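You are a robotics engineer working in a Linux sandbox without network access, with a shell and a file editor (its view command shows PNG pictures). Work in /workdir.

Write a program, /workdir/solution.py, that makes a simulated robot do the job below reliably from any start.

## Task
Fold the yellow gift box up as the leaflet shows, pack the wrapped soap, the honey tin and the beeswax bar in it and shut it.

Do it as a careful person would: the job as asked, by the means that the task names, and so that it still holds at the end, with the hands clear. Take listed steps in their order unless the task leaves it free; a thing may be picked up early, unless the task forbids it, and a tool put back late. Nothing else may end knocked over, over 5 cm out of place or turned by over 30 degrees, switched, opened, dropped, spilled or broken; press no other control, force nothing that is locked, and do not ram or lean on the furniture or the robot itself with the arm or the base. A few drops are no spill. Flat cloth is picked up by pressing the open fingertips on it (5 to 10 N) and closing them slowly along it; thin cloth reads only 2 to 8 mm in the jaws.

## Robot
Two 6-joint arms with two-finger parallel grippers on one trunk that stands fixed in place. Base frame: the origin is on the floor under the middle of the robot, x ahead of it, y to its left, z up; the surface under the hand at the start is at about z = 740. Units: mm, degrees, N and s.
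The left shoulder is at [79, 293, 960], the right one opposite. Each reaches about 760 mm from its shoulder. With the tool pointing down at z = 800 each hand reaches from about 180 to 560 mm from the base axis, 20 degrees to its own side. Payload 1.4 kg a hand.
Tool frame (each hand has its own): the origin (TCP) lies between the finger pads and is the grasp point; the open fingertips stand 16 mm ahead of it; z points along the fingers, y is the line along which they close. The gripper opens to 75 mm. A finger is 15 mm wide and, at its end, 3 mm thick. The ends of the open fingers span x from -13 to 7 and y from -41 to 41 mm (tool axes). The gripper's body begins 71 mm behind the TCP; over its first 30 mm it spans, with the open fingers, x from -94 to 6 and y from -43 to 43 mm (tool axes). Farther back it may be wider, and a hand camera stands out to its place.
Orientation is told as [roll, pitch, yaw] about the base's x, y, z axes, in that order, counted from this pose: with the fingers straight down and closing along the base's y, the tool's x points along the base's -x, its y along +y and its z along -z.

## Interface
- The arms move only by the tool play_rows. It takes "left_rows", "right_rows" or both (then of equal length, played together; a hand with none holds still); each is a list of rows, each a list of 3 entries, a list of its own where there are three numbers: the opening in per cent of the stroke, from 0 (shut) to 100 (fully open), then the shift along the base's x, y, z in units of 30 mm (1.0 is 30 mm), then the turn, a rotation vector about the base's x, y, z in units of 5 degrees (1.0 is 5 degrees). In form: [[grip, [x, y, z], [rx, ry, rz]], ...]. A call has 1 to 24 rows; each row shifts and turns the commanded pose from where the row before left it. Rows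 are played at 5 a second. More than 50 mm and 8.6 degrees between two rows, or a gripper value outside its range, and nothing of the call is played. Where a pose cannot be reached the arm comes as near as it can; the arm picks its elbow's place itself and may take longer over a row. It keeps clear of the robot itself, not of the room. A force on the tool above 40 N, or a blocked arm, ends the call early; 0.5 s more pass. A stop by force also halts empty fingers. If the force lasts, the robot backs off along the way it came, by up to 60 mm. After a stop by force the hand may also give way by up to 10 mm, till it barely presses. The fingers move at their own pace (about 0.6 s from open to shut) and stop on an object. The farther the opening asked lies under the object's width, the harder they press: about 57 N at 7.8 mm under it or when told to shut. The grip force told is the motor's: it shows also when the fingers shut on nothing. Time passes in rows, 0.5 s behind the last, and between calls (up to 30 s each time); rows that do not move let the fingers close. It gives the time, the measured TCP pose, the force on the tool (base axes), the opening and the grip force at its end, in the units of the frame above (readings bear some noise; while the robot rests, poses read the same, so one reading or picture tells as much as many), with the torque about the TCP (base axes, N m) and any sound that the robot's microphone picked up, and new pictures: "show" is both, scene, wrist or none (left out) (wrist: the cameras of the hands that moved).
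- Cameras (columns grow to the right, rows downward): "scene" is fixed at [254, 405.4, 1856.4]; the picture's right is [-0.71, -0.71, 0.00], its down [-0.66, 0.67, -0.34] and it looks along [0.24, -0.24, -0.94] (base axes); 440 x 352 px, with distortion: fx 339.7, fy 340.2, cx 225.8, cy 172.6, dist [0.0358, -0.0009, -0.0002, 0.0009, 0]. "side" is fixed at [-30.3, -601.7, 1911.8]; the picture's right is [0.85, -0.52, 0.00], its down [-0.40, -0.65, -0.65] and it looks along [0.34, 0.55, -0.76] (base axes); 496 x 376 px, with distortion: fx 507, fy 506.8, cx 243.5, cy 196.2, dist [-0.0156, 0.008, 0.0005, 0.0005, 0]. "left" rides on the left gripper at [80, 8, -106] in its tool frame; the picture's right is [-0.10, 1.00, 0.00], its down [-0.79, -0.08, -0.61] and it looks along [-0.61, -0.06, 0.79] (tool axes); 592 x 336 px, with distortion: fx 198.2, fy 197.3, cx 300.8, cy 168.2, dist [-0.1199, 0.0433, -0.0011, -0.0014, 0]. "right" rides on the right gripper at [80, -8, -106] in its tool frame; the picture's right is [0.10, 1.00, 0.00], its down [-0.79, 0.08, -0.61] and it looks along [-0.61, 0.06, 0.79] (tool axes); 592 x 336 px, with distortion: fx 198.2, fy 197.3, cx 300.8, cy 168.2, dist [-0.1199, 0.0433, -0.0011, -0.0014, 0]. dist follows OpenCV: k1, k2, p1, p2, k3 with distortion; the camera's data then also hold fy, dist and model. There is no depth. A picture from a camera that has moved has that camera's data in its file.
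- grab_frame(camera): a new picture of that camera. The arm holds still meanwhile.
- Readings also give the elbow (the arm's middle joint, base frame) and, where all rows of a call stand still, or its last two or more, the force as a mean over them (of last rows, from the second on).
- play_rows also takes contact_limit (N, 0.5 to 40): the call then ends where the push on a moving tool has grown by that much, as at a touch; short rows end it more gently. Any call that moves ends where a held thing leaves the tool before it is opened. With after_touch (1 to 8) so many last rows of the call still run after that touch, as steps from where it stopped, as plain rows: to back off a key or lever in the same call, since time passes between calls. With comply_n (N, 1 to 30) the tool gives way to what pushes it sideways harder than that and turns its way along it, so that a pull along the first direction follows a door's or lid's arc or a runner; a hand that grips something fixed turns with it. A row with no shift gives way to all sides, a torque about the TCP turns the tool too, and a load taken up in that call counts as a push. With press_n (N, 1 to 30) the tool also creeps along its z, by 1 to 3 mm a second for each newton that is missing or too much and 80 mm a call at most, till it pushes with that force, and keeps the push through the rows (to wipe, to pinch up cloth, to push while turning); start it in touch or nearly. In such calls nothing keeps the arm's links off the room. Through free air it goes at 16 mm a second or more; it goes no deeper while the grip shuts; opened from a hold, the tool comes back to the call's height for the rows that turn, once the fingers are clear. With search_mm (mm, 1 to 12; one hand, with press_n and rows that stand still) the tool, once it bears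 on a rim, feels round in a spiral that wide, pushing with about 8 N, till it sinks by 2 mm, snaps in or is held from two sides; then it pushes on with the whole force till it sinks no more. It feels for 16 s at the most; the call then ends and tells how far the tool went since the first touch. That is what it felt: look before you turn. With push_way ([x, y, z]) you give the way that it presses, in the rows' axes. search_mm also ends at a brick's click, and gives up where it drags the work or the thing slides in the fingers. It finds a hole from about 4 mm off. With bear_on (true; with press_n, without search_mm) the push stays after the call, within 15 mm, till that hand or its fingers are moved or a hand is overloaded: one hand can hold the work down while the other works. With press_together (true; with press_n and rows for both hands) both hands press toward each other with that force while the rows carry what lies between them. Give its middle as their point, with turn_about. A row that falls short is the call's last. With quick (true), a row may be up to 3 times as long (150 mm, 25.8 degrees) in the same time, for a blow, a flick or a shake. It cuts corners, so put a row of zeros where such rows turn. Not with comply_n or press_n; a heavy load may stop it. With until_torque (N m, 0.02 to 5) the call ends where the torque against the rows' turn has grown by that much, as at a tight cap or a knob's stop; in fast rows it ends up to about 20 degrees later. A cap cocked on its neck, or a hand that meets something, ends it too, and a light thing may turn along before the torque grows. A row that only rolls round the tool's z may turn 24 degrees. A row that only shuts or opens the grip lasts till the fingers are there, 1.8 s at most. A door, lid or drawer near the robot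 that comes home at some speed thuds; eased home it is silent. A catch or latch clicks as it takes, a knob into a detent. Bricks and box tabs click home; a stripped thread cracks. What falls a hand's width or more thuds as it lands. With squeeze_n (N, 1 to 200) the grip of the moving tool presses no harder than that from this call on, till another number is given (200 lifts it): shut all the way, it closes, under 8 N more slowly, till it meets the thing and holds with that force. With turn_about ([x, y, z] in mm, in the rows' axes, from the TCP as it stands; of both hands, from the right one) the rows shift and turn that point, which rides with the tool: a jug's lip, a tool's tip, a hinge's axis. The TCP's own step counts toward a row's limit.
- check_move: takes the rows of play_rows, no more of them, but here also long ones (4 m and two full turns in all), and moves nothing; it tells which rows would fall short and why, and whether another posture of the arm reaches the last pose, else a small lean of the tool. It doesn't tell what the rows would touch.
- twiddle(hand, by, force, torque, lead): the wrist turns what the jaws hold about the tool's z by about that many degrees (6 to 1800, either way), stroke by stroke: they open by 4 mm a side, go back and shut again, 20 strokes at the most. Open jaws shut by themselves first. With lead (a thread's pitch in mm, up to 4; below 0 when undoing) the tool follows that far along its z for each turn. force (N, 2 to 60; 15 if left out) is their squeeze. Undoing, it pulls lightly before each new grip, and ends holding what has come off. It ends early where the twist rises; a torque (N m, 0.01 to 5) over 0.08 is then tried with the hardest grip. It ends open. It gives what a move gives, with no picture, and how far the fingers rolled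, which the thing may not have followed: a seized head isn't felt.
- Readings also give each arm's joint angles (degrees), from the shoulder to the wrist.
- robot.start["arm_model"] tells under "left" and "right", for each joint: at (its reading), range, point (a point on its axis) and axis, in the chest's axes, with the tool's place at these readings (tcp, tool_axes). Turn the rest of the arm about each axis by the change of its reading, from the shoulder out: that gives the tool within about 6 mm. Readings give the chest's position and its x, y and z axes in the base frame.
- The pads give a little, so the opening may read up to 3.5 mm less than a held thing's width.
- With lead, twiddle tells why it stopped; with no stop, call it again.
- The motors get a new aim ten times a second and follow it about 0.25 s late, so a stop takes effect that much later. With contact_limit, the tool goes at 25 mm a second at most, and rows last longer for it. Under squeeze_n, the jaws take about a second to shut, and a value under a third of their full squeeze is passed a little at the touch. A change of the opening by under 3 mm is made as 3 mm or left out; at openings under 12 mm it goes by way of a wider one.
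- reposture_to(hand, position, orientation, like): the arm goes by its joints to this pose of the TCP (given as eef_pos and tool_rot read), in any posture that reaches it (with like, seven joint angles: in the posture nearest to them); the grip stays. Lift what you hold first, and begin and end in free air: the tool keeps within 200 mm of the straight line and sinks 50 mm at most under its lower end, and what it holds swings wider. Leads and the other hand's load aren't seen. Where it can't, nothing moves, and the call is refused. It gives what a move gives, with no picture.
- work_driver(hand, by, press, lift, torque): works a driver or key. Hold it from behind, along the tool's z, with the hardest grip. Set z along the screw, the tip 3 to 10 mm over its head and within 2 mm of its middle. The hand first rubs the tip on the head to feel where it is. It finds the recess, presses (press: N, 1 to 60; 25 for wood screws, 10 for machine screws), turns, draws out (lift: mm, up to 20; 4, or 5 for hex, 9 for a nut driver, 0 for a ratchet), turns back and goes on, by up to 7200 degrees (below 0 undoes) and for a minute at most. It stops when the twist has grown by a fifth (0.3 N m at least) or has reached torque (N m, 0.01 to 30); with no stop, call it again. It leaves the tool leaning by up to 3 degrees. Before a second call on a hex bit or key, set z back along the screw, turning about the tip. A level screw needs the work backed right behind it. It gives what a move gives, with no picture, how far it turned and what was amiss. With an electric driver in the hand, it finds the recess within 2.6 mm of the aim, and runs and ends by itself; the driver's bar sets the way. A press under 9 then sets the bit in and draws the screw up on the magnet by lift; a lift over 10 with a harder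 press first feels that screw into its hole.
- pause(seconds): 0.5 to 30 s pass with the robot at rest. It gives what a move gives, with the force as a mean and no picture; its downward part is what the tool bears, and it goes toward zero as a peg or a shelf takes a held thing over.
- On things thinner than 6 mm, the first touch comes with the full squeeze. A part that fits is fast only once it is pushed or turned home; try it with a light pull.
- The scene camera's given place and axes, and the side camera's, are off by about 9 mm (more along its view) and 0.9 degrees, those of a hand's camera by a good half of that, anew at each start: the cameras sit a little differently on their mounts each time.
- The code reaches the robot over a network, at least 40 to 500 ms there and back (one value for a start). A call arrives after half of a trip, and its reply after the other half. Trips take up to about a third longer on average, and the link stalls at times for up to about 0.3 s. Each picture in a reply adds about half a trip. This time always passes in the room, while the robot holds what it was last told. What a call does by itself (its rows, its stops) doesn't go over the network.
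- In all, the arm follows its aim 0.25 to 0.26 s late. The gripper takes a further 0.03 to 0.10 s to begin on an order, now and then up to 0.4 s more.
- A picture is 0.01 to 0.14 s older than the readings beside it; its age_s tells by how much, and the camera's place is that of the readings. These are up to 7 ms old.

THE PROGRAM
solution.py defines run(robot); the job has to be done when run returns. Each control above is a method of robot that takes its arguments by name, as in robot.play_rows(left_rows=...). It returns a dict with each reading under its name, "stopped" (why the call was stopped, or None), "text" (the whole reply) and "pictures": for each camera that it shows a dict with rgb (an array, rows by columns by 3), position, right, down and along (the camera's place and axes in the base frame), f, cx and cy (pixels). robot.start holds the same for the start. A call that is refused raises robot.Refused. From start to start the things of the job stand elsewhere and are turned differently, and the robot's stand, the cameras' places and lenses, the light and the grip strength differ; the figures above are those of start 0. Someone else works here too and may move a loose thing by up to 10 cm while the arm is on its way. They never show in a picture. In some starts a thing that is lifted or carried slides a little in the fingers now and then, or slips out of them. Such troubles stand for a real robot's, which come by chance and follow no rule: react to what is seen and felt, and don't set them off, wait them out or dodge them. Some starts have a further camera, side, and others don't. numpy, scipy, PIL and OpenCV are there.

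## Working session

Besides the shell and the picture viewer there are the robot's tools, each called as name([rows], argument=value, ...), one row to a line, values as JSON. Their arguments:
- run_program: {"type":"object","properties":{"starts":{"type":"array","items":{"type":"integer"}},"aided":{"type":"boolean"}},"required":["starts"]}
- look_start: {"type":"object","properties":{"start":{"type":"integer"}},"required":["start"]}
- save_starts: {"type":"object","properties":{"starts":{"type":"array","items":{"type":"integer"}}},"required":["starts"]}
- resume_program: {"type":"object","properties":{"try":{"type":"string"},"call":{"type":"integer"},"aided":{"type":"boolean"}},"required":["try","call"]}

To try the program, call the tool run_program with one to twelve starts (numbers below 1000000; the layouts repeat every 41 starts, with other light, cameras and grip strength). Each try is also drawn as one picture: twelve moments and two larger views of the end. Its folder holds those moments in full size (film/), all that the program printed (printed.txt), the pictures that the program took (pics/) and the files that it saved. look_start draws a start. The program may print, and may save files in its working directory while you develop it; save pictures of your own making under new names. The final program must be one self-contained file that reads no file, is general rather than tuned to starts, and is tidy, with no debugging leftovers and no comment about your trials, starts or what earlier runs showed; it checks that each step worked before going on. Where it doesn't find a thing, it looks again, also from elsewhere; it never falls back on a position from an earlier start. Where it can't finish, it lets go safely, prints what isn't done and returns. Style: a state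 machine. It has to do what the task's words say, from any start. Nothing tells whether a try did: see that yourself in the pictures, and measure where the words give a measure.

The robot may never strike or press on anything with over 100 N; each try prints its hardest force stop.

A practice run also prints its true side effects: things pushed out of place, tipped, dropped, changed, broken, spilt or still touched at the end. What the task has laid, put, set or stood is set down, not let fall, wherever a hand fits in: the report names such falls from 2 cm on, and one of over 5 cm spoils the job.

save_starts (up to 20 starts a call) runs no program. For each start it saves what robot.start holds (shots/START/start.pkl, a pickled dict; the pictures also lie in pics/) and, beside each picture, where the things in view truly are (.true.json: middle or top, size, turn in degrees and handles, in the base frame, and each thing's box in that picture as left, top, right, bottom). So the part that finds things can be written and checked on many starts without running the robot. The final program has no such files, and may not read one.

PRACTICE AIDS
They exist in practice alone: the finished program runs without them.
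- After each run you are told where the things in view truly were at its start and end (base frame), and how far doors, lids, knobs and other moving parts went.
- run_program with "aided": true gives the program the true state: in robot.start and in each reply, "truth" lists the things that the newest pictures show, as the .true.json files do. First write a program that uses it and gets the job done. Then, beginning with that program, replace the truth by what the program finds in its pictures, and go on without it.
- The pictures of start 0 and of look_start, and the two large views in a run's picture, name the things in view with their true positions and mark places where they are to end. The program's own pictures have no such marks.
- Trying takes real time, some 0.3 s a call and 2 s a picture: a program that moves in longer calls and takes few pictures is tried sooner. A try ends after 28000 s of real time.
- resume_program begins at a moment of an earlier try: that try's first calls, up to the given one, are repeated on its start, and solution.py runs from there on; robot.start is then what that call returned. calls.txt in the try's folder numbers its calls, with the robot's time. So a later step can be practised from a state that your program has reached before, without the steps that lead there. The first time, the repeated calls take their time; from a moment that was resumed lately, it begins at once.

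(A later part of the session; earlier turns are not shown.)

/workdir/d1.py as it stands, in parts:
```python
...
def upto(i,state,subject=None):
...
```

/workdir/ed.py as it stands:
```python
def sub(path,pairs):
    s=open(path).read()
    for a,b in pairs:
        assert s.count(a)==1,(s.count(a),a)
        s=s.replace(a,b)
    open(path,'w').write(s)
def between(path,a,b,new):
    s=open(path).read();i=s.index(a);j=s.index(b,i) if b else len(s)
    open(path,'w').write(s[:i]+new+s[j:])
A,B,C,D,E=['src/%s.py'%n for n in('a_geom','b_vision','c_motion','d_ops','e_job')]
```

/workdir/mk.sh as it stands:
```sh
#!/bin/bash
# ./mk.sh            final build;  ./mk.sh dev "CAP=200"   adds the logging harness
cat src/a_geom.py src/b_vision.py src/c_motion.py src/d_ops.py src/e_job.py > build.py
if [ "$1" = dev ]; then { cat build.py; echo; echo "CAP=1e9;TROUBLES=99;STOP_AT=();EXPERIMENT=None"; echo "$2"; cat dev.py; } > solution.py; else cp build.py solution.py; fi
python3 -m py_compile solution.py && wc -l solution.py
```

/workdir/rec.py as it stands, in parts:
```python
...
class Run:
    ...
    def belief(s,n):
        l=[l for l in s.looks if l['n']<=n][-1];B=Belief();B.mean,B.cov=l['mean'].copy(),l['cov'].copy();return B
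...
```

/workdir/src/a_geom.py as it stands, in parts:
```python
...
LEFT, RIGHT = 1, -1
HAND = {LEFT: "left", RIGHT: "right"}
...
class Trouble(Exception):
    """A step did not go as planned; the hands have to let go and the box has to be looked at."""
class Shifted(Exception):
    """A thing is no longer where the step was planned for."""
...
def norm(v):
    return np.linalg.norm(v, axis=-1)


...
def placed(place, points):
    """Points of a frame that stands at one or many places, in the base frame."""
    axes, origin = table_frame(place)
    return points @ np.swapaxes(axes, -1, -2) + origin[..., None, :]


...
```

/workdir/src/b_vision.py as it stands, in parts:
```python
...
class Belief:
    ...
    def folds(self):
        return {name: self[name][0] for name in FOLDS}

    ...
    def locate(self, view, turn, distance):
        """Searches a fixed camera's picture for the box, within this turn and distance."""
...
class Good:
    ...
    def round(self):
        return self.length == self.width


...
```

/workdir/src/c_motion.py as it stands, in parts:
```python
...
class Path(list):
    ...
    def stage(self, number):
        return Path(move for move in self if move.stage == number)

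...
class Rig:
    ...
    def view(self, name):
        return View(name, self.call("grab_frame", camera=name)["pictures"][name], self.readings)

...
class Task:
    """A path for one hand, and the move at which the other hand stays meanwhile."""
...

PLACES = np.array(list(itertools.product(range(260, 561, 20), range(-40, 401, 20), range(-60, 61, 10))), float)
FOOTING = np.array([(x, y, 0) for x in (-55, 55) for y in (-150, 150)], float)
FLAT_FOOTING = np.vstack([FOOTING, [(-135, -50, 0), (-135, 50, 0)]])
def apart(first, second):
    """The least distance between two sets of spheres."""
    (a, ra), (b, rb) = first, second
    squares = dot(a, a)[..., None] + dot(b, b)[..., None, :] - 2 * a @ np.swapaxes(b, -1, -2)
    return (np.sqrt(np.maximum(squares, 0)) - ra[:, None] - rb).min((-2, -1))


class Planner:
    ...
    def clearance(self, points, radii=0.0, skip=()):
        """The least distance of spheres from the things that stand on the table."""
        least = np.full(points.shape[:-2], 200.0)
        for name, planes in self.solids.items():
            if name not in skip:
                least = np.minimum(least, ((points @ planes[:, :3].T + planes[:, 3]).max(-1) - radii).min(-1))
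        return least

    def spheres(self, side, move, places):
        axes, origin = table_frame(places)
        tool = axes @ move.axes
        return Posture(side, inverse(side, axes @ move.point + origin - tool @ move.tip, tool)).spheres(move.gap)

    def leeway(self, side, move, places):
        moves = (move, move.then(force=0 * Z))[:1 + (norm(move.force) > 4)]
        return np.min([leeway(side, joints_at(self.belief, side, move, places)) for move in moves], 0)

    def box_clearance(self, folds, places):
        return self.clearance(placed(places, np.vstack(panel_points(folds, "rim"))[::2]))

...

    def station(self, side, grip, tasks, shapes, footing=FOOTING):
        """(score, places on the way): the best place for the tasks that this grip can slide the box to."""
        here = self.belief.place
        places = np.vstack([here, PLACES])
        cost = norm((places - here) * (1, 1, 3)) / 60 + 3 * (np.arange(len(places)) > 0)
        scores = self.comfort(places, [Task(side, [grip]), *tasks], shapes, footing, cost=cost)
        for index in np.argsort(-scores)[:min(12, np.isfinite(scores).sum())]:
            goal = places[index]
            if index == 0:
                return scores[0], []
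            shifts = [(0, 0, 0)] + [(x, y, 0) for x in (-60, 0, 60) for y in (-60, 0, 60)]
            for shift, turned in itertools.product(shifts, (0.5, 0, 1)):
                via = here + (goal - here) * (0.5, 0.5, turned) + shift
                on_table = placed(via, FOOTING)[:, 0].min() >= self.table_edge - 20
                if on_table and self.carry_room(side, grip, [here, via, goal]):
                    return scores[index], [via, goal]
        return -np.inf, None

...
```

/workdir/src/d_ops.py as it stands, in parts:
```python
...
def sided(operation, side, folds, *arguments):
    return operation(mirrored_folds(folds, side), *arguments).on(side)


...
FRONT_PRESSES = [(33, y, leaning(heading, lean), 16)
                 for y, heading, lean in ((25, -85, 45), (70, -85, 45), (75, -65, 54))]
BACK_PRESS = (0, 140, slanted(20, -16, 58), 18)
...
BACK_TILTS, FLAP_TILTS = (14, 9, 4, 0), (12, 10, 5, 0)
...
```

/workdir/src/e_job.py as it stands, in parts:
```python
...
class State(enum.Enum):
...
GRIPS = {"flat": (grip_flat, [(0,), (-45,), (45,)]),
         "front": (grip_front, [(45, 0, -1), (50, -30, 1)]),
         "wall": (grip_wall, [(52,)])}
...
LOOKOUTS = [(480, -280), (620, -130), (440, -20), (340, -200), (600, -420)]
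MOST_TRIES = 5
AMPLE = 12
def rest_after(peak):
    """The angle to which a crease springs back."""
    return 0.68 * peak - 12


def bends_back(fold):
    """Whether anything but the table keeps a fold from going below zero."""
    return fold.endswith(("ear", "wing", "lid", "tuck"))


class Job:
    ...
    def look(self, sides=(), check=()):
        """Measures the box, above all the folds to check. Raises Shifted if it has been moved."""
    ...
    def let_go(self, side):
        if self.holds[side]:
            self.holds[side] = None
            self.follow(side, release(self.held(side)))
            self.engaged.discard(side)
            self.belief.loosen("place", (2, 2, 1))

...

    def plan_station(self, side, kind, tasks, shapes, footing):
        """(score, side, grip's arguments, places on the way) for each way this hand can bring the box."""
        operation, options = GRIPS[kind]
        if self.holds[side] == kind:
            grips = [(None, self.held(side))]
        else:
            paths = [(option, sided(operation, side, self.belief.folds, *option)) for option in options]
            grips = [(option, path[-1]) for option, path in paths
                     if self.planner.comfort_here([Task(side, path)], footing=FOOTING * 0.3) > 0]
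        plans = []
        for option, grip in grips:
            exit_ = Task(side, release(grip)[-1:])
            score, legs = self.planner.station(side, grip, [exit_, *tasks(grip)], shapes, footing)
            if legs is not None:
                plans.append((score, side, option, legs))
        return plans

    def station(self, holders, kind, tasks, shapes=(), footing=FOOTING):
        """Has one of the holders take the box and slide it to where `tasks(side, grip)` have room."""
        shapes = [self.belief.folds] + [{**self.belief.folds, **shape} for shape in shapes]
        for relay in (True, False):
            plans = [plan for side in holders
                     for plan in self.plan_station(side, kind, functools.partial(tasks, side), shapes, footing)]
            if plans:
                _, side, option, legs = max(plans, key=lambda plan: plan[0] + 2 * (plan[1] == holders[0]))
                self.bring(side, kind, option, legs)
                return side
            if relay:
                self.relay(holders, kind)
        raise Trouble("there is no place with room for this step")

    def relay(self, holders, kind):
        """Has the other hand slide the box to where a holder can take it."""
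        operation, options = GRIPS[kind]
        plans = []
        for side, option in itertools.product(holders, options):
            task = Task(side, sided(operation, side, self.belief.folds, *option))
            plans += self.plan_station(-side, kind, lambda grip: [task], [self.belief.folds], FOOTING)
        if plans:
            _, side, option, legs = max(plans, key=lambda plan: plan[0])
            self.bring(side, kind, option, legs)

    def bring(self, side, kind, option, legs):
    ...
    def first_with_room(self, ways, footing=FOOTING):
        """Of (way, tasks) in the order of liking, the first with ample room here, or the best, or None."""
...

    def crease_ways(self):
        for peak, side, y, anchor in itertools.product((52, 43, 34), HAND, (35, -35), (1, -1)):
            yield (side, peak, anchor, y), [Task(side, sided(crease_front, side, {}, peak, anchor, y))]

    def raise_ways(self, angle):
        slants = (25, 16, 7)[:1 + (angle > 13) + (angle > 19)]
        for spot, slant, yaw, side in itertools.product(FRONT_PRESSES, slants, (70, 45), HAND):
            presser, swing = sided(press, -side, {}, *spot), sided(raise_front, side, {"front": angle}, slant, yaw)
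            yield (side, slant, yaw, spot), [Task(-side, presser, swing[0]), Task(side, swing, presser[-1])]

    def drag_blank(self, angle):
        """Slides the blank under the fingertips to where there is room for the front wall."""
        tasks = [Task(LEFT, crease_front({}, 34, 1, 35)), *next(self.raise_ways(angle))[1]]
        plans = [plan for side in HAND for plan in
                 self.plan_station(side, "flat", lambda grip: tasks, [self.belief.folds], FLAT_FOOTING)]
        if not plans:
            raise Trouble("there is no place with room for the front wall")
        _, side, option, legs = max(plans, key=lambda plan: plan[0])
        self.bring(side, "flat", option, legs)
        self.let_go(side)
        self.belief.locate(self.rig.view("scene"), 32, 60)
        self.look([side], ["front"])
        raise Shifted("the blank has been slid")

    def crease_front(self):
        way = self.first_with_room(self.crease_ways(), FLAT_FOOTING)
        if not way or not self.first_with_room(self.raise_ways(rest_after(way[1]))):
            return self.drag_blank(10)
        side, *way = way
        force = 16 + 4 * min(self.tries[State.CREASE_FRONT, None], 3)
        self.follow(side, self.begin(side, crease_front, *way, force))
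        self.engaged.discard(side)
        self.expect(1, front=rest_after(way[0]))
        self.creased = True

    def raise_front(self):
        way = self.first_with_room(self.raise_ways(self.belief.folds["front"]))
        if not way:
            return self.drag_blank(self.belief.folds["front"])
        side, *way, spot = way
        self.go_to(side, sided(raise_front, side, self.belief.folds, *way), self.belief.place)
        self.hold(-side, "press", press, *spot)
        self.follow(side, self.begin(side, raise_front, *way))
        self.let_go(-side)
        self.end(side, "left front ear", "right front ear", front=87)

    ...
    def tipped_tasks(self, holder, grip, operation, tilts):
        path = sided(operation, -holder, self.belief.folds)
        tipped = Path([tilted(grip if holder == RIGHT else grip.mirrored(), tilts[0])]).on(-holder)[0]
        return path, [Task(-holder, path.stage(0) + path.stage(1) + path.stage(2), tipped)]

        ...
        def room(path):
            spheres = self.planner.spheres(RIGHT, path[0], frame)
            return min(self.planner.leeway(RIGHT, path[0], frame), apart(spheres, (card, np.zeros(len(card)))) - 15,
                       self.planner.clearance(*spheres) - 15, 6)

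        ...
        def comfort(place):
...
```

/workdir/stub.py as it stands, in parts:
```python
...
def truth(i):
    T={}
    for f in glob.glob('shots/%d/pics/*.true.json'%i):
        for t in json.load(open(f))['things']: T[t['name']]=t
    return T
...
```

```bash
cd /workdir; cat > /tmp/p1.py <<'EOF'
from ed import *
sub(C,[('''FOOTING = np.array([(x, y, 0) for x in (-55, 55)''','''NUDGES = np.array(list(itertools.product(range(-40, 121, 10), range(-100, 101, 10), range(-30, 31, 5))), float)
FOOTING = np.array([(x, y, 0) for x in (-55, 55)'''),
('''    def station(self, side, grip, tasks, shapes, footing=FOOTING):
''','''    def station(self, side, grip, tasks, shapes, flat):
'''),
('''        places = np.vstack([here, PLACES])
        cost = norm((places - here) * (1, 1, 3)) / 60 + 3 * (np.arange(len(places)) > 0)
''','''        places, footing = np.vstack([here, here + NUDGES if flat else PLACES]), FLAT_FOOTING if flat else FOOTING
        cost = norm((places - here) * (1, 1, 3 + 3 * flat)) / 60 + 3 * (np.arange(len(places)) > 0)
''')])
sub(E,[('def plan_station(self, side, kind, tasks, shapes, footing):','def plan_station(self, side, kind, tasks, shapes):'),
('[exit_, *tasks(grip)], shapes, footing)','[exit_, *tasks(grip)], shapes, kind == "flat")'),
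('def station(self, holders, kind, tasks, shapes=(), footing=FOOTING):','def station(self, holders, kind, tasks, shapes=()):'),
('functools.partial(tasks, side), shapes, footing)]','functools.partial(tasks, side), shapes)]'),
('lambda grip: [task], [self.belief.folds], FOOTING)','lambda grip: [task], [self.belief.folds])'),
])
between(E,'    def crease_ways(self):','    def crease_front(self):','''    def crease_ways(self):
        for peak, side, y, anchor in itertools.product(CREASE_PEAKS, HAND, (35, -35), (1, -1)):
            yield (side, peak, anchor, y), [Task(side, sided(crease_front, side, {}, peak, anchor, y))]

    def raise_tasks(self, angle, side, slant, yaw, spot):
        presser, swing = sided(press, -side, {}, *spot), sided(raise_front, side, {"front": angle}, slant, yaw)
        return [Task(-side, presser, swing[0]), Task(side, swing, presser[-1])]

    def raise_ways(self, angle):
        for spot, slant, yaw, side in itertools.product(FRONT_PRESSES, slants_for(angle), (70, 45), HAND):
            yield (side, slant, yaw, spot), self.raise_tasks(angle, side, slant, yaw, spot)

    def drag_blank(self, choices):
        """Slides the blank under the fingertips to where one of these lists of tasks has room."""
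        for tasks in choices:
            plans = [plan for side in HAND
                     for plan in self.plan_station(side, "flat", lambda grip: tasks, [self.belief.folds])]
            if plans:
                _, side, option, legs = max(plans, key=lambda plan: plan[0])
                self.bring(side, "flat", option, legs)
                self.let_go(side)
                self.belief.locate(self.rig.view("scene"), 32, 60)
                self.look([side], ["front"])
                raise Shifted("the blank has been slid")
        raise Trouble("there is no place with room for the front wall")

''')
sub(E,[('''            return self.drag_blank(10)
''','''            return self.drag_blank(
                [Task(LEFT, crease_front({}, peak, anchor, 35)),
                 *self.raise_tasks(rest_after(peak), LEFT, slants_for(rest_after(peak))[-1], 70, FRONT_PRESSES[0])]
                for peak, anchor in itertools.product(CREASE_PEAKS[::-1], (1, -1)))
'''),
('''        way = self.first_with_room(self.raise_ways(self.belief.folds["front"]))
        if not way:
            return self.drag_blank(self.belief.folds["front"])
''','''        angle = self.belief.folds["front"]
        way = self.first_with_room(self.raise_ways(angle))
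        if not way:
            return self.drag_blank(self.raise_tasks(angle, LEFT, slant, 70, FRONT_PRESSES[0])
                                   for slant in slants_for(angle))
'''),
('''def bends_back(fold):''','''def slants_for(angle):
    """The slants at which the fingers get under a front wall that stands so far up."""
    return (25, 16, 7)[:1 + (angle > 13) + (angle > 19)]


def bends_back(fold):'''),
('MOST_TRIES = 5','CREASE_PEAKS = (52, 43, 34)\nMOST_TRIES = 5')])
EOF
python3 /tmp/p1.py; grep -n "footing\|FOOTING" src/*.py; ./mk.sh; time python3 stub.py 11 16 -v 2>&1 | tail -80
```

```text
src/c_motion.py:280:FOOTING = np.array([(x, y, 0) for x in (-55, 55) for y in (-150, 150)], float)
src/c_motion.py:281:FLAT_FOOTING = np.vstack([FOOTING, [(-135, -50, 0), (-135, 50, 0)]])
src/c_motion.py:321:    def comfort(self, places, tasks, shapes, footing, keep=80, cost=0.0):
src/c_motion.py:323:        score = np.where(placed(places, footing)[..., 0].min(-1) >= self.table_edge, 12.0, -np.inf)
src/c_motion.py:346:    def comfort_here(self, tasks, shapes=(), footing=FOOTING):
src/c_motion.py:347:        return self.comfort(self.belief.place[None], tasks, shapes, footing)[0]
src/c_motion.py:358:        places, footing = np.vstack([here, here + NUDGES if flat else PLACES]), FLAT_FOOTING if flat else FOOTING
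src/c_motion.py:360:        scores = self.comfort(places, [Task(side, [grip]), *tasks], shapes, footing, cost=cost)
src/c_motion.py:368:                on_table = placed(via, FOOTING)[:, 0].min() >= self.table_edge - 20
src/e_job.py:345:                     if self.planner.comfort_here([Task(side, path)], footing=FOOTING * 0.3) > 0]
src/e_job.py:455:    def first_with_room(self, ways, footing=FOOTING):
src/e_job.py:459:            best = max(best, (self.planner.comfort_here(tasks, footing=footing), way), key=lambda pair: pair[0])
src/e_job.py:491:        way = self.first_with_room(self.crease_ways(), FLAT_FOOTING)
2348 solution.py
        pick honey tin (-1, array([ 447., -179.,   -7.]), (30, 0))
  532 cpu  15 CREASE_TUCK   None         at [360. 200.  50.] {}
        carry right wall [[400.0, 200.0, 50.0], [440.0, 200.0, 50.0]]
        carry left wall [[450.0, 210.0, 20.0], [460.0, 220.0, -10.0]]
  592 cpu  16 FOLD_WING     -1           at [460. 220. -10.] {'l': 'wall'}
  620 cpu  17 FOLD_WING     1            at [460. 220. -10.] {'l': 'wall'}
        carry right wall [[480.0, 190.0, 25.0], [500.0, 160.0, 60.0]]
  663 cpu  17 SHUT_LID      None         at [500. 160.  60.] {'r': 'wall'}
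  703 cpu  18 FINISH        None         at [500. 160.  60.] {}
  712 cpu  19 DONE          None         at [500. 160.  60.] {}
The box is folded, packed and shut.
   t 712 cpu 19 calls 443 rows 1706 pics 131 worst leeway 3.8 lfl lfr lfr lfr rfr rfr rfr rwa rwa lwa rwa
Traceback (most recent call last):
  File "src/e_job.py", line 74, in run
    getattr(self, state.name.lower())(*[subject] * (subject is not None))
    ~~~~~~~~~~~~~~~~~~~~~~~~~~~~~~~~~^^^^^^^^^^^^^^^^^^^^^^^^^^^^^^^^^^^^
  File "src/e_job.py", line 538, in raise_back
    holder = self.station([LEFT, RIGHT], "front", tasks, [{"back": 40}, {"back": 60}])
  File "src/e_job.py", line 366, in station
    raise Trouble("there is no place with room for this step")
Trouble: there is no place with room for this step
Traceback (most recent call last):
  File "src/e_job.py", line 74, in run
    getattr(self, state.name.lower())(*[subject] * (subject is not None))
    ~~~~~~~~~~~~~~~~~~~~~~~~~~~~~~~~~^^^^^^^^^^^^^^^^^^^^^^^^^^^^^^^^^^^^
  File "src/e_job.py", line 538, in raise_back
    holder = self.station([LEFT, RIGHT], "front", tasks, [{"back": 40}, {"back": 60}])
  File "src/e_job.py", line 366, in station
    raise Trouble("there is no place with room for this step")
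Trouble: there is no place with room for this step
Traceback (most recent call last):
  File "src/e_job.py", line 74, in run
    getattr(self, state.name.lower())(*[subject] * (subject is not None))
    ~~~~~~~~~~~~~~~~~~~~~~~~~~~~~~~~~^^^^^^^^^^^^^^^^^^^^^^^^^^^^^^^^^^^^
  File "src/e_job.py", line 538, in raise_back
    holder = self.station([LEFT, RIGHT], "front", tasks, [{"back": 40}, {"back": 60}])
  File "src/e_job.py", line 366, in station
    raise Trouble("there is no place with room for this step")
Trouble: there is no place with room for this step
Traceback (most recent call last):
  File "src/e_job.py", line 74, in run
    getattr(self, state.name.lower())(*[subject] * (subject is not None))
    ~~~~~~~~~~~~~~~~~~~~~~~~~~~~~~~~~^^^^^^^^^^^^^^^^^^^^^^^^^^^^^^^^^^^^
  File "src/e_job.py", line 538, in raise_back
    holder = self.station([LEFT, RIGHT], "front", tasks, [{"back": 40}, {"back": 60}])
  File "src/e_job.py", line 366, in station
    raise Trouble("there is no place with room for this step")
Trouble: there is no place with room for this step
Traceback (most recent call last):
  File "src/e_job.py", line 74, in run
    getattr(self, state.name.lower())(*[subject] * (subject is not None))
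    ~~~~~~~~~~~~~~~~~~~~~~~~~~~~~~~~~^^^^^^^^^^^^^^^^^^^^^^^^^^^^^^^^^^^^
  File "src/e_job.py", line 538, in raise_back
    holder = self.station([LEFT, RIGHT], "front", tasks, [{"back": 40}, {"back": 60}])
  File "src/e_job.py", line 366, in station
    raise Trouble("there is no place with room for this step")
Trouble: there is no place with room for this step
NoneType: None
== start 16
    0 cpu   0 SURVEY        None         at [400. 200.   0.] {}
    6 cpu   0 CALIBRATE     1            at [362. 196.  -6.] {}
   38 cpu   1 CALIBRATE     -1           at [362. 196.  -6.] {}
   70 cpu   2 CREASE_FRONT  None         at [362. 196.  -6.] {}
        carry left flat [[382.0, 191.0, -6.0], [402.0, 186.0, -6.0]]
   91 cpu   8 CREASE_FRONT  None         at [402. 186.  -6.] {}
  116 cpu   8 RAISE_FRONT   None         at [402. 186.  -6.] {}
  157 cpu   9 RAISE_BACK    None         at [402. 186.  -6.] {}
        carry right front [[371.0, 193.0, -3.0], [340.0, 200.0, 0.0]]
Trouble in raising the back wall: there is no place with room for this step
  184 cpu  11 RAISE_BACK    None         at [340. 200.   0.] {}
Trouble in raising the back wall: there is no place with room for this step
  211 cpu  16 RAISE_BACK    None         at [340. 200.   0.] {}
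Trouble in raising the back wall: there is no place with room for this step
  237 cpu  21 RAISE_BACK    None         at [340. 200.   0.] {}
Trouble in raising the back wall: there is no place with room for this step
  263 cpu  25 RAISE_BACK    None         at [340. 200.   0.] {}
Trouble in raising the back wall: there is no place with room for this step
  289 cpu  30 RAISE_BACK    None         at [340. 200.   0.] {}
Not done: raising the back wall keeps failing. Side walls latched: 0 of 2. Goods not packed: wrapped soap, beeswax bar, honey tin. Lid at 0 of 90 degrees.
   t 299 cpu 33 calls 174 rows 700 pics 77 worst leeway 3.8 lfl rfr
real	0m58.534s
user	0m57.708s
sys	0m0.460s
```

```bash
cd /workdir; cat > d10.py <<'EOF'
from d1 import *
import sys
i=int(sys.argv[1])
J=upto(i,State.RAISE_BACK);P=J.planner
print(J.belief.place,P.table_edge,J.board,J.spots)
for k,t in truth(i).items(): 
    if 'gift' not in k: print(k,t.get('centre'),t.get('size'),t.get('yaw'))
print(J.belief.folds)
for holder in (LEFT,RIGHT):
  for opt in GRIPS['front'][1]:
    grip=sided(grip_front,holder,J.belief.folds,*opt)[-1]
    path,tipping=J.tipped_tasks(holder,grip,raise_back,BACK_TILTS)
    presser=sided(press,holder,{},*BACK_PRESS)
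    ts=[Task(holder,[grip])]+tipping+[Task(holder,presser),Task(-holder,path.stage(3),presser[-1])]
    places=np.array(list(itertools.product(range(260,561,10),range(-100,401,10),range(-60,61,5))),float)
    lee=np.min([P.leeway(t.side,m,places) for t in ts for m in t.path],0)
    ok=lee>1
    foot=placed(places,FOOTING)[...,0].min(-1)>=P.table_edge
    shapes=[J.belief.folds]+[{**J.belief.folds,'back':b} for b in (40,60)]
    pl=places[ok&foot]
    bc=np.min([P.box_clearance(f,pl) for f in shapes],0) if len(pl) else np.zeros(0)
    hc=np.min([P.clearance(*P.spheres(t.side,m,pl)) for t in ts for m in t.path],0) if len(pl) else np.zeros(0)
    print(holder,opt,'reach',ok.sum(),'foot',(ok&foot).sum(),'box',(bc>6).sum(),'hand',(hc>6).sum(),'both',((bc>6)&(hc>6)).sum())
    if len(pl):
        o=np.argsort(-np.minimum(bc,hc))[:6]
        for k in o: print('   ',pl[k],bc[k].round(),hc[k].round(),lee[ok&foot][k].round())
    sc=P.comfort(places,ts,shapes,FOOTING,keep=400);o=np.argsort(-sc)[:4];print('  comfort',places[o],sc[o])
EOF
python3 d10.py 16 2>&1 | tail -60
```

```text
[402.1 185.9  -6. ] 208.89339748631687 [ 531.3 -119.7  177. ] {Good(name='wrapped soap', length=78, width=48, height=17, berth=(4, -21, 3.0)): array([534., -36.,  -5.]), Good(name='beeswax bar', length=75, width=34, height=16, berth=(4, 29, 3.0)): array([ 531., -124.,    2.]), Good(name='honey tin', length=56, width=56, height=18, berth=(4, -16, 20.0)): array([ 529., -214.,   -2.])}
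wrapped soap [534.0, -36.0, 756.0] [78.0, 48.0, 17.0] -5.0
honey tin [529.0, -214.0, 757.0] [56.0, 56.0, 18.0] -2.0
beeswax bar [531.0, -124.0, 756.0] [75.0, 34.0, 16.0] 2.0
{'front': np.float64(87.0), 'back': np.float64(0.022681700687160567), 'lid': np.float64(0.0010294340918755602), 'tuck': np.float64(-0.012520803951751388), 'left front ear': np.float64(-0.006121343068797794), 'left back ear': np.float64(-0.001038985657423085), 'left wing': np.float64(0.003483106891511687), 'left outer': np.float64(0.0011868051295185773), 'left top': np.float64(0.0002406681974890326), 'left inner': np.float64(0.00022585579164427044), 'right front ear': np.float64(-0.007983355482631025), 'right back ear': np.float64(0.0013837198798625709), 'right wing': np.float64(0.017479001844162175), 'right outer': np.float64(0.009528989567563456), 'right top': np.float64(0.004505407052554882), 'right inner': np.float64(0.00412940372500255)}
1 (45, 0, -1) reach 3172 foot 3172 box 56 hand 85 both 11
    [300. 250.  -5.] 18.0 13.0 2.0
    [310. 250.  -5.] 13.0 13.0 7.0
    [300. 260.  -5.] 10.0 15.0 2.0
    [320. 250.  -5.] 8.0 13.0 2.0
    [310. 230.  -5.] 27.0 7.0 7.0
    [300. 230.  -5.] 33.0 7.0 2.0
  comfort [[320. 230.  -5.]
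 [310. 250.  -5.]
 [320. 240.  -5.]
 [310. 240.  -5.]] [13.2 10.1  9.3  8.7]
1 (50, -30, 1) reach 1576 foot 1576 box 49 hand 34 both 9
    [300. 250.  -5.] 18.0 13.0 2.0
    [310. 250.  -5.] 13.0 13.0 4.0
    [320. 250.  -5.] 8.0 13.0 2.0
    [310. 230.  -5.] 27.0 7.0 7.0
    [300. 230.  -5.] 33.0 7.0 2.0
    [310. 240.  -5.] 20.0 7.0 7.0
  comfort [[ 260. -100.  -60.]
 [ 260. -100.  -55.]
 [ 260. -100.  -50.]
 [ 260. -100.  -45.]] [-inf -inf -inf -inf]
-1 (45, 0, -1) reach 1141 foot 1141 box 0 hand 198 both 0
    [ 370. -100.   15.] -2.0 16.0 17.0
    [370. -90.  15.] -2.0 20.0 17.0
    [370. -80.  15.] -2.0 26.0 16.0
    [320. -60.  10.] -2.0 30.0 4.0
    [350. -60.  30.] -2.0 22.0 1.0
    [320. -60.  15.] -2.0 40.0 5.0
  comfort [[ 260. -100.  -60.]
 [ 260. -100.  -55.]
 [ 260. -100.  -50.]
 [ 260. -100.  -45.]] [-inf -inf -inf -inf]
-1 (50, -30, 1) reach 1020 foot 1020 box 0 hand 207 both 0
    [370. -80.  15.] -2.0 26.0 16.0
    [ 370. -100.   15.] -2.0 16.0 17.0
    [370. -90.  15.] -2.0 20.0 17.0
    [340. -90.  15.] -2.0 20.0 12.0
    [340. -80.  20.] -2.0 34.0 7.0
    [340. -90.  20.] -2.0 25.0 8.0
  comfort [[ 260. -100.  -60.]
 [ 260. -100.  -55.]
 [ 260. -100.  -50.]
 [ 260. -100.  -45.]] [-inf -inf -inf -inf]
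```

View /workdir/shots/16/pics/000_scene.png

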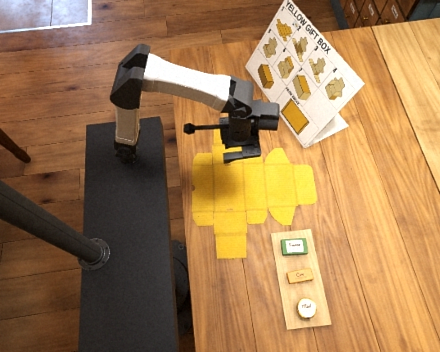

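```bash
cd /workdir; cat > /tmp/p1.py <<'EOF'
from ed import *
between(C,'PLACES = np.array(','FOOTING = np.array([(x, y, 0) for','''def grid(step, *spans):
    """Places within these spans of x, y and yaw, so many millimetres and half as many degrees apart."""
    ranges = [np.arange(low, high + 1, step / share) for (low, high), share in zip(spans, (1, 1, 2))]
    return np.array(list(itertools.product(*ranges)))


PLACES, FINE_PLACES = (grid(step, (260, 560), (-40, 400), (-60, 60)) for step in (20, 10))
NUDGES = grid(10, (-40, 120), (-100, 100), (-30, 30))
''')
sub(C,[('''    def station(self, side, grip, tasks, shapes, flat):
''','''    def station(self, side, grip, tasks, shapes, places, flat):
'''),
('np.vstack([here, here + NUDGES if flat else PLACES]), FLAT','np.vstack([here, places]), FLAT')])
sub(E,[('def plan_station(self, side, kind, tasks, shapes):','def plan_station(self, side, kind, tasks, shapes, places):'),
('[exit_, *tasks(grip)], shapes, kind == "flat")','[exit_, *tasks(grip)], shapes, places, kind == "flat")'),
('''        for relay in (True, False):
''','''        for attempt, places in enumerate([PLACES, FINE_PLACES] * 2):
            if attempt == 2:
                self.relay(holders, kind)
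'''),
('''            if relay:
                self.relay(holders, kind)
''',''),
('functools.partial(tasks, side), shapes)]','functools.partial(tasks, side), shapes, places)]'),
('lambda grip: [task], [self.belief.folds])','lambda grip: [task], [self.belief.folds], PLACES)'),
('''            plans = [plan for side in HAND
                     for plan in self.plan_station(side, "flat", lambda grip: tasks, [self.belief.folds])]''',
'''            plans = [plan for side in HAND for plan in self.plan_station(
                side, "flat", lambda grip: tasks, [self.belief.folds], self.belief.place + NUDGES)]''')
])
EOF
python3 /tmp/p1.py; ./mk.sh; time python3 stub.py 16 -v 2>&1 | grep -v "^ *File\|Traceback\|\^\^\|getattr" | tail -60
```

```text
2354 solution.py
== start 16
    0 cpu   0 SURVEY        None         at [400. 200.   0.] {}
    6 cpu   0 CALIBRATE     1            at [362. 196.  -6.] {}
   38 cpu   1 CALIBRATE     -1           at [362. 196.  -6.] {}
   70 cpu   2 CREASE_FRONT  None         at [362. 196.  -6.] {}
        carry left flat [[382.0, 191.0, -6.0], [402.0, 186.0, -6.0]]
   92 cpu   9 CREASE_FRONT  None         at [402. 186.  -6.] {}
  118 cpu  10 RAISE_FRONT   None         at [402. 186.  -6.] {}
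  158 cpu  10 RAISE_BACK    None         at [402. 186.  -6.] {}
        carry left front [[361.0, 208.0, -6.0], [320.0, 230.0, -5.0]]
  211 cpu  15 FOLD_EARS     -1           at [320. 230.  -5.] {}
        carry left front [[340.0, 235.0, 2.0], [360.0, 240.0, 10.0]]
  255 cpu  16 CREASE_FLAP   -1           at [360. 240.  10.] {'l': 'front'}
  280 cpu  17 FOLD_EARS     1            at [360. 240.  10.] {'l': 'front'}
        carry right front [[360.0, 110.0, 0.0], [360.0, -20.0, -10.0]]
  335 cpu  18 CREASE_FLAP   1            at [360. -20. -10.] {'r': 'front'}
  361 cpu  19 ROLL_WALL     -1           at [360. -20. -10.] {'r': 'front'}
        carry right front [[330.0, 0.0, 0.0], [420.0, 140.0, 10.0]]
  412 cpu  20 ROLL_WALL     1            at [420. 140.  10.] {'r': 'wall'}
  443 cpu  21 PACK          beeswax bar  at [420. 140.  10.] {'l': 'latch'}
        carry left wall [[400.0, 100.0, -10.0], [380.0, 60.0, -30.0]]
        pick beeswax bar (-1, array([ 531., -124.,    2.]), (30, 0))
  490 cpu  22 PACK          wrapped soap at [380.  60. -30.] {}
        pull wrapped soap [455.4 -79.8  -5. ]
  505 cpu  22 PACK          wrapped soap at [380.  60. -30.] {}
        pick wrapped soap (-1, array([455.4, -79.8,  15. ]), (30, 0))
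  529 cpu  24 PACK          wrapped soap at [380.  60. -30.] {}
        pick wrapped soap (-1, array([490., -90.,  30.]), (30, 0))
  553 cpu  25 PACK          honey tin    at [380.  60. -30.] {}
        pick honey tin (-1, array([ 529., -214.,   -2.]), (30, 0))
  580 cpu  25 CREASE_TUCK   None         at [380.  60. -30.] {}
        carry left wall [[440.0, 120.0, -25.0], [500.0, 180.0, -20.0]]
  628 cpu  25 FOLD_WING     -1           at [500. 180. -20.] {'l': 'wall'}
  654 cpu  26 FOLD_WING     1            at [500. 180. -20.] {'l': 'wall'}
        carry right wall [[500.0, 170.0, 20.0], [500.0, 160.0, 60.0]]
  697 cpu  27 SHUT_LID      None         at [500. 160.  60.] {'r': 'wall'}
  738 cpu  28 FINISH        None         at [500. 160.  60.] {}
  747 cpu  28 DONE          None         at [500. 160.  60.] {}
The box is folded, packed and shut.
   t 747 cpu 28 calls 451 rows 1797 pics 131 worst leeway 1.2 lfl lfr lfr rfr rfr lwa pull shuttle lwa rwa
real	0m32.233s
user	0m31.546s
sys	0m0.321s
```

```bash
cd /workdir; cat stub.py | sed -n 1,200p | cut -c1-220
```

```text
"""offline stand-in for the robot: python3 stub.py START [START...] [-v]"""
import sys,pickle,json,glob,time,traceback,os
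os.environ.setdefault('OMP_NUM_THREADS','1');os.environ.setdefault('OPENBLAS_NUM_THREADS','1')
for f in('a_geom','b_vision','c_motion','d_ops','e_job'): exec(compile(open('src/%s.py'%f).read(),'src/%s.py'%f,'exec'))
cv2.setNumThreads(1)
np.set_printoptions(precision=1,suppress=True,linewidth=200)
V='-v' in sys.argv
def truth(i):
    T={}
    for f in glob.glob('shots/%d/pics/*.true.json'%i):
        for t in json.load(open(f))['things']: T[t['name']]=t
    return T
def to_rpy(R):
    M=R@DOWN.T
    return [atan2(M[2,1],M[2,2]),np.degrees(np.arcsin(-np.clip(M[2,0],-1,1))),atan2(M[1,0],M[0,0])]
class Stub:
    class Refused(Exception): pass
    def __init__(s,i):
        Stub.me=s;s.start=pickle.load(open('shots/%d/start.pkl'%i,'rb'));s.t=0;s.cpu=0;s.calls=0;s.pics=0;s.rows=0;s.last=time.process_time()
        s.pose={n:[vec(*s.start[n+'_eef_pos']),from_rpy(s.start[n+'_tool_rot']),75.] for n in('left','right')}
        s.mount={n:View(n,s.start['pictures'][n],s.start) for n in s.pose};s.worst=99
    def tick(s,dt):
        c=time.process_time()-s.last;s.cpu+=c;s.t+=dt+.3+c;s.calls+=1
    def reply(s,**k):
        r=dict(stopped=None,text='heard: click',t=s.t,pictures={})
        for n,(p,R,g) in s.pose.items(): r.update({n+'_eef_pos':list(p),n+'_tool_rot':to_rpy(R),n+'_finger_gap':g})
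        r.update(k);s.last=time.process_time();return r
    def play_rows(s,left_rows=None,right_rows=None,**k):
        n=len(left_rows or right_rows);assert 1<=n<=24;s.tick(n/5+.5);s.rows+=n
        json.dumps([left_rows,right_rows,k])
        for name,rows in(('left',left_rows),('right',right_rows)):
            for g,d,w in rows or []:
                assert 0<=g<=100 and norm(vec(*d))*30<=50 and norm(vec(*w))*5<=8.6,(g,d,w)
                P=s.pose[name];P[0]=P[0]+30*vec(*d);P[1]=rot(5*vec(*w))@P[1];P[2]=g*.75
                sd=1 if name=='left' else -1;q=inverse(sd,P[0],P[1]);lw=leeway(sd,q);s.worst=min(s.worst,lw)
                if norm(Posture(sd,q).tcp-P[0])>1: print('   !! unreachable',name,P[0])
        return s.reply()
    def pause(s,seconds): assert .5<=seconds<=30;s.tick(seconds);return s.reply()
    def reposture_to(s,**k): json.dumps(k);s.tick(1);return s.reply()
    def grab_frame(s,camera):
        s.tick(.15);s.pics+=1;J=s.job;p=dict(s.start['pictures'][camera])
        if camera in s.pose:
            P=s.pose[camera];m=s.mount[camera];A=P[1]@m.axes
            p.update(position=list(P[0]+P[1]@m.position),right=list(A[:,0]),down=list(A[:,1]),along=list(A[:,2]))
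        elif not J.tries[State.CREASE_FRONT,None]: return s.reply(pictures={camera:p})
        v=View(camera,p,s.reply());m=cv2.GaussianBlur(np.maximum(*[v.silhouette(J.belief.camera(v),[r+k*1.0*np.cross(r[1]-r[0],r[len(r)//2]-r[0])/norm(np.cross(r[1]-r[0],r[len(r)//2]-r[0])+1e-9) for r in J.belief.rims()]
        p['rgb']=np.uint8(m*vec(215,190,70)+(1-m)*vec(170,125,85))
        return s.reply(pictures={camera:p})
def _gap(self,side):
    g=self.arms[side].goal
    if g is not None and g.expect: return np.mean(g.expect)
    J=Stub.me.job
    return 40 if J.load else self.readings[HAND[side]+'_finger_gap']
Rig.gap=_gap
Rig.verify=lambda s,a:None
def spot_good(good,view,camera,support):
    p=GP.get(good)
    if p is None: return []
    u=view.project(camera,vec(*p[:2],755))
    return [(1,p.copy())] if (u>10).all() and (u<np.flip(view.card.shape)-10).all() else []
_put=Job.put
def put(self,side,path,place):
    _put(self,side,path,place)
    GP[self.good]=None if place is None else place.copy()
    if place is not None: CARRY.append('shuttle')
Job.put=put
_pick=Job.pick
def pick(self,good,*a):
    self.good=good
    if V: print('        pick',good.name,a)
    _pick(self,good,*a)
Job.pick=pick
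_pull=Job.pull
def pull(self,good):
    _pull(self,good);GP[good]=self.spots[good].copy();CARRY.append('pull')
    if V: print('        pull',good.name,GP[good])
Job.pull=pull
_loc=Belief.locate
Belief.locate=lambda self,*a: None if getattr(self,'frozen',0) else _loc(self,*a)
_ns=Job.next_state
def ns(self):
    r=_ns(self);R=Stub.me
    LOG.append('%5.0f cpu%4.0f %-13s %-12s at %s %s'%(R.t,R.cpu,r[0].name,getattr(r[1],'name',r[1]),self.belief.place.round(),{HAND[k][0]:v for k,v in self.holds.items() if v}))
    if V: print(LOG[-1])
    return r
Job.next_state=ns
_carry=Job.carry
def carry(self,side,legs):
    CARRY.append(HAND[side][0]+self.holds[side][0:2]);
    if V: print('        carry',HAND[side],self.holds[side],np.array(legs).round().tolist())
    _carry(self,side,legs)
Job.carry=carry
_rec=Job.recover
def rec(self):
    if V: traceback.print_exc(limit=-4)
    _rec(self)
Job.recover=rec
def _sfit(self,views):
    ok=_F(self,views)
    if getattr(self,'frozen',0): self.mean=keep[0]
    return ok
_F=Belief.fit;keep=[0]
def fit(self,views):
    keep[0]=self.mean.copy();return _sfit(self,views)
Belief.fit=fit
_sw=Belief.sweep
def sweep(self,views,name,*a):
    m=self[name];_sw(self,views,name,*a);self.reset(name,m,4)
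Belief.sweep=sweep
_sv=Job.survey
def sv(self):
    _sv(self);t=self.T['yellow gift box'];B=self.belief;B.frozen=1
    B.reset('place',vec(*t['centre'][:2],(t['yaw']+180)%180-90),1)
    for n in FOLDS: B.reset(n,0,.4)
    v=View('scene',self.rig.robot.start['pictures']['scene'],self.rig.robot.start);_F(B,[v]);self.note_room([v,View('side',self.rig.robot.start['pictures']['side'],self.rig.robot.start)])
Job.survey=sv
def one(i):
    global GP,LOG,CARRY
    T=truth(i);GP={g:vec(*T[g.name]['centre'][:2],T[g.name]['yaw']) for g in GOODS if g.name in T};LOG=[];CARRY=[]
    R=Stub(i);J=R.job=Job(R);J.T=T;print('== start',i)
    try: J.run()
    except Exception: traceback.print_exc();print(LOG[-1])
    print('   t %.0f cpu %.0f calls %d rows %d pics %d worst leeway %.1f'%(R.t,R.cpu,R.calls,R.rows,R.pics,R.worst),' '.join(CARRY),flush=True)
    return J
if __name__=='__main__':
    for i in [int(a) for a in sys.argv[1:] if a[0]!='-']: J=one(i)
```

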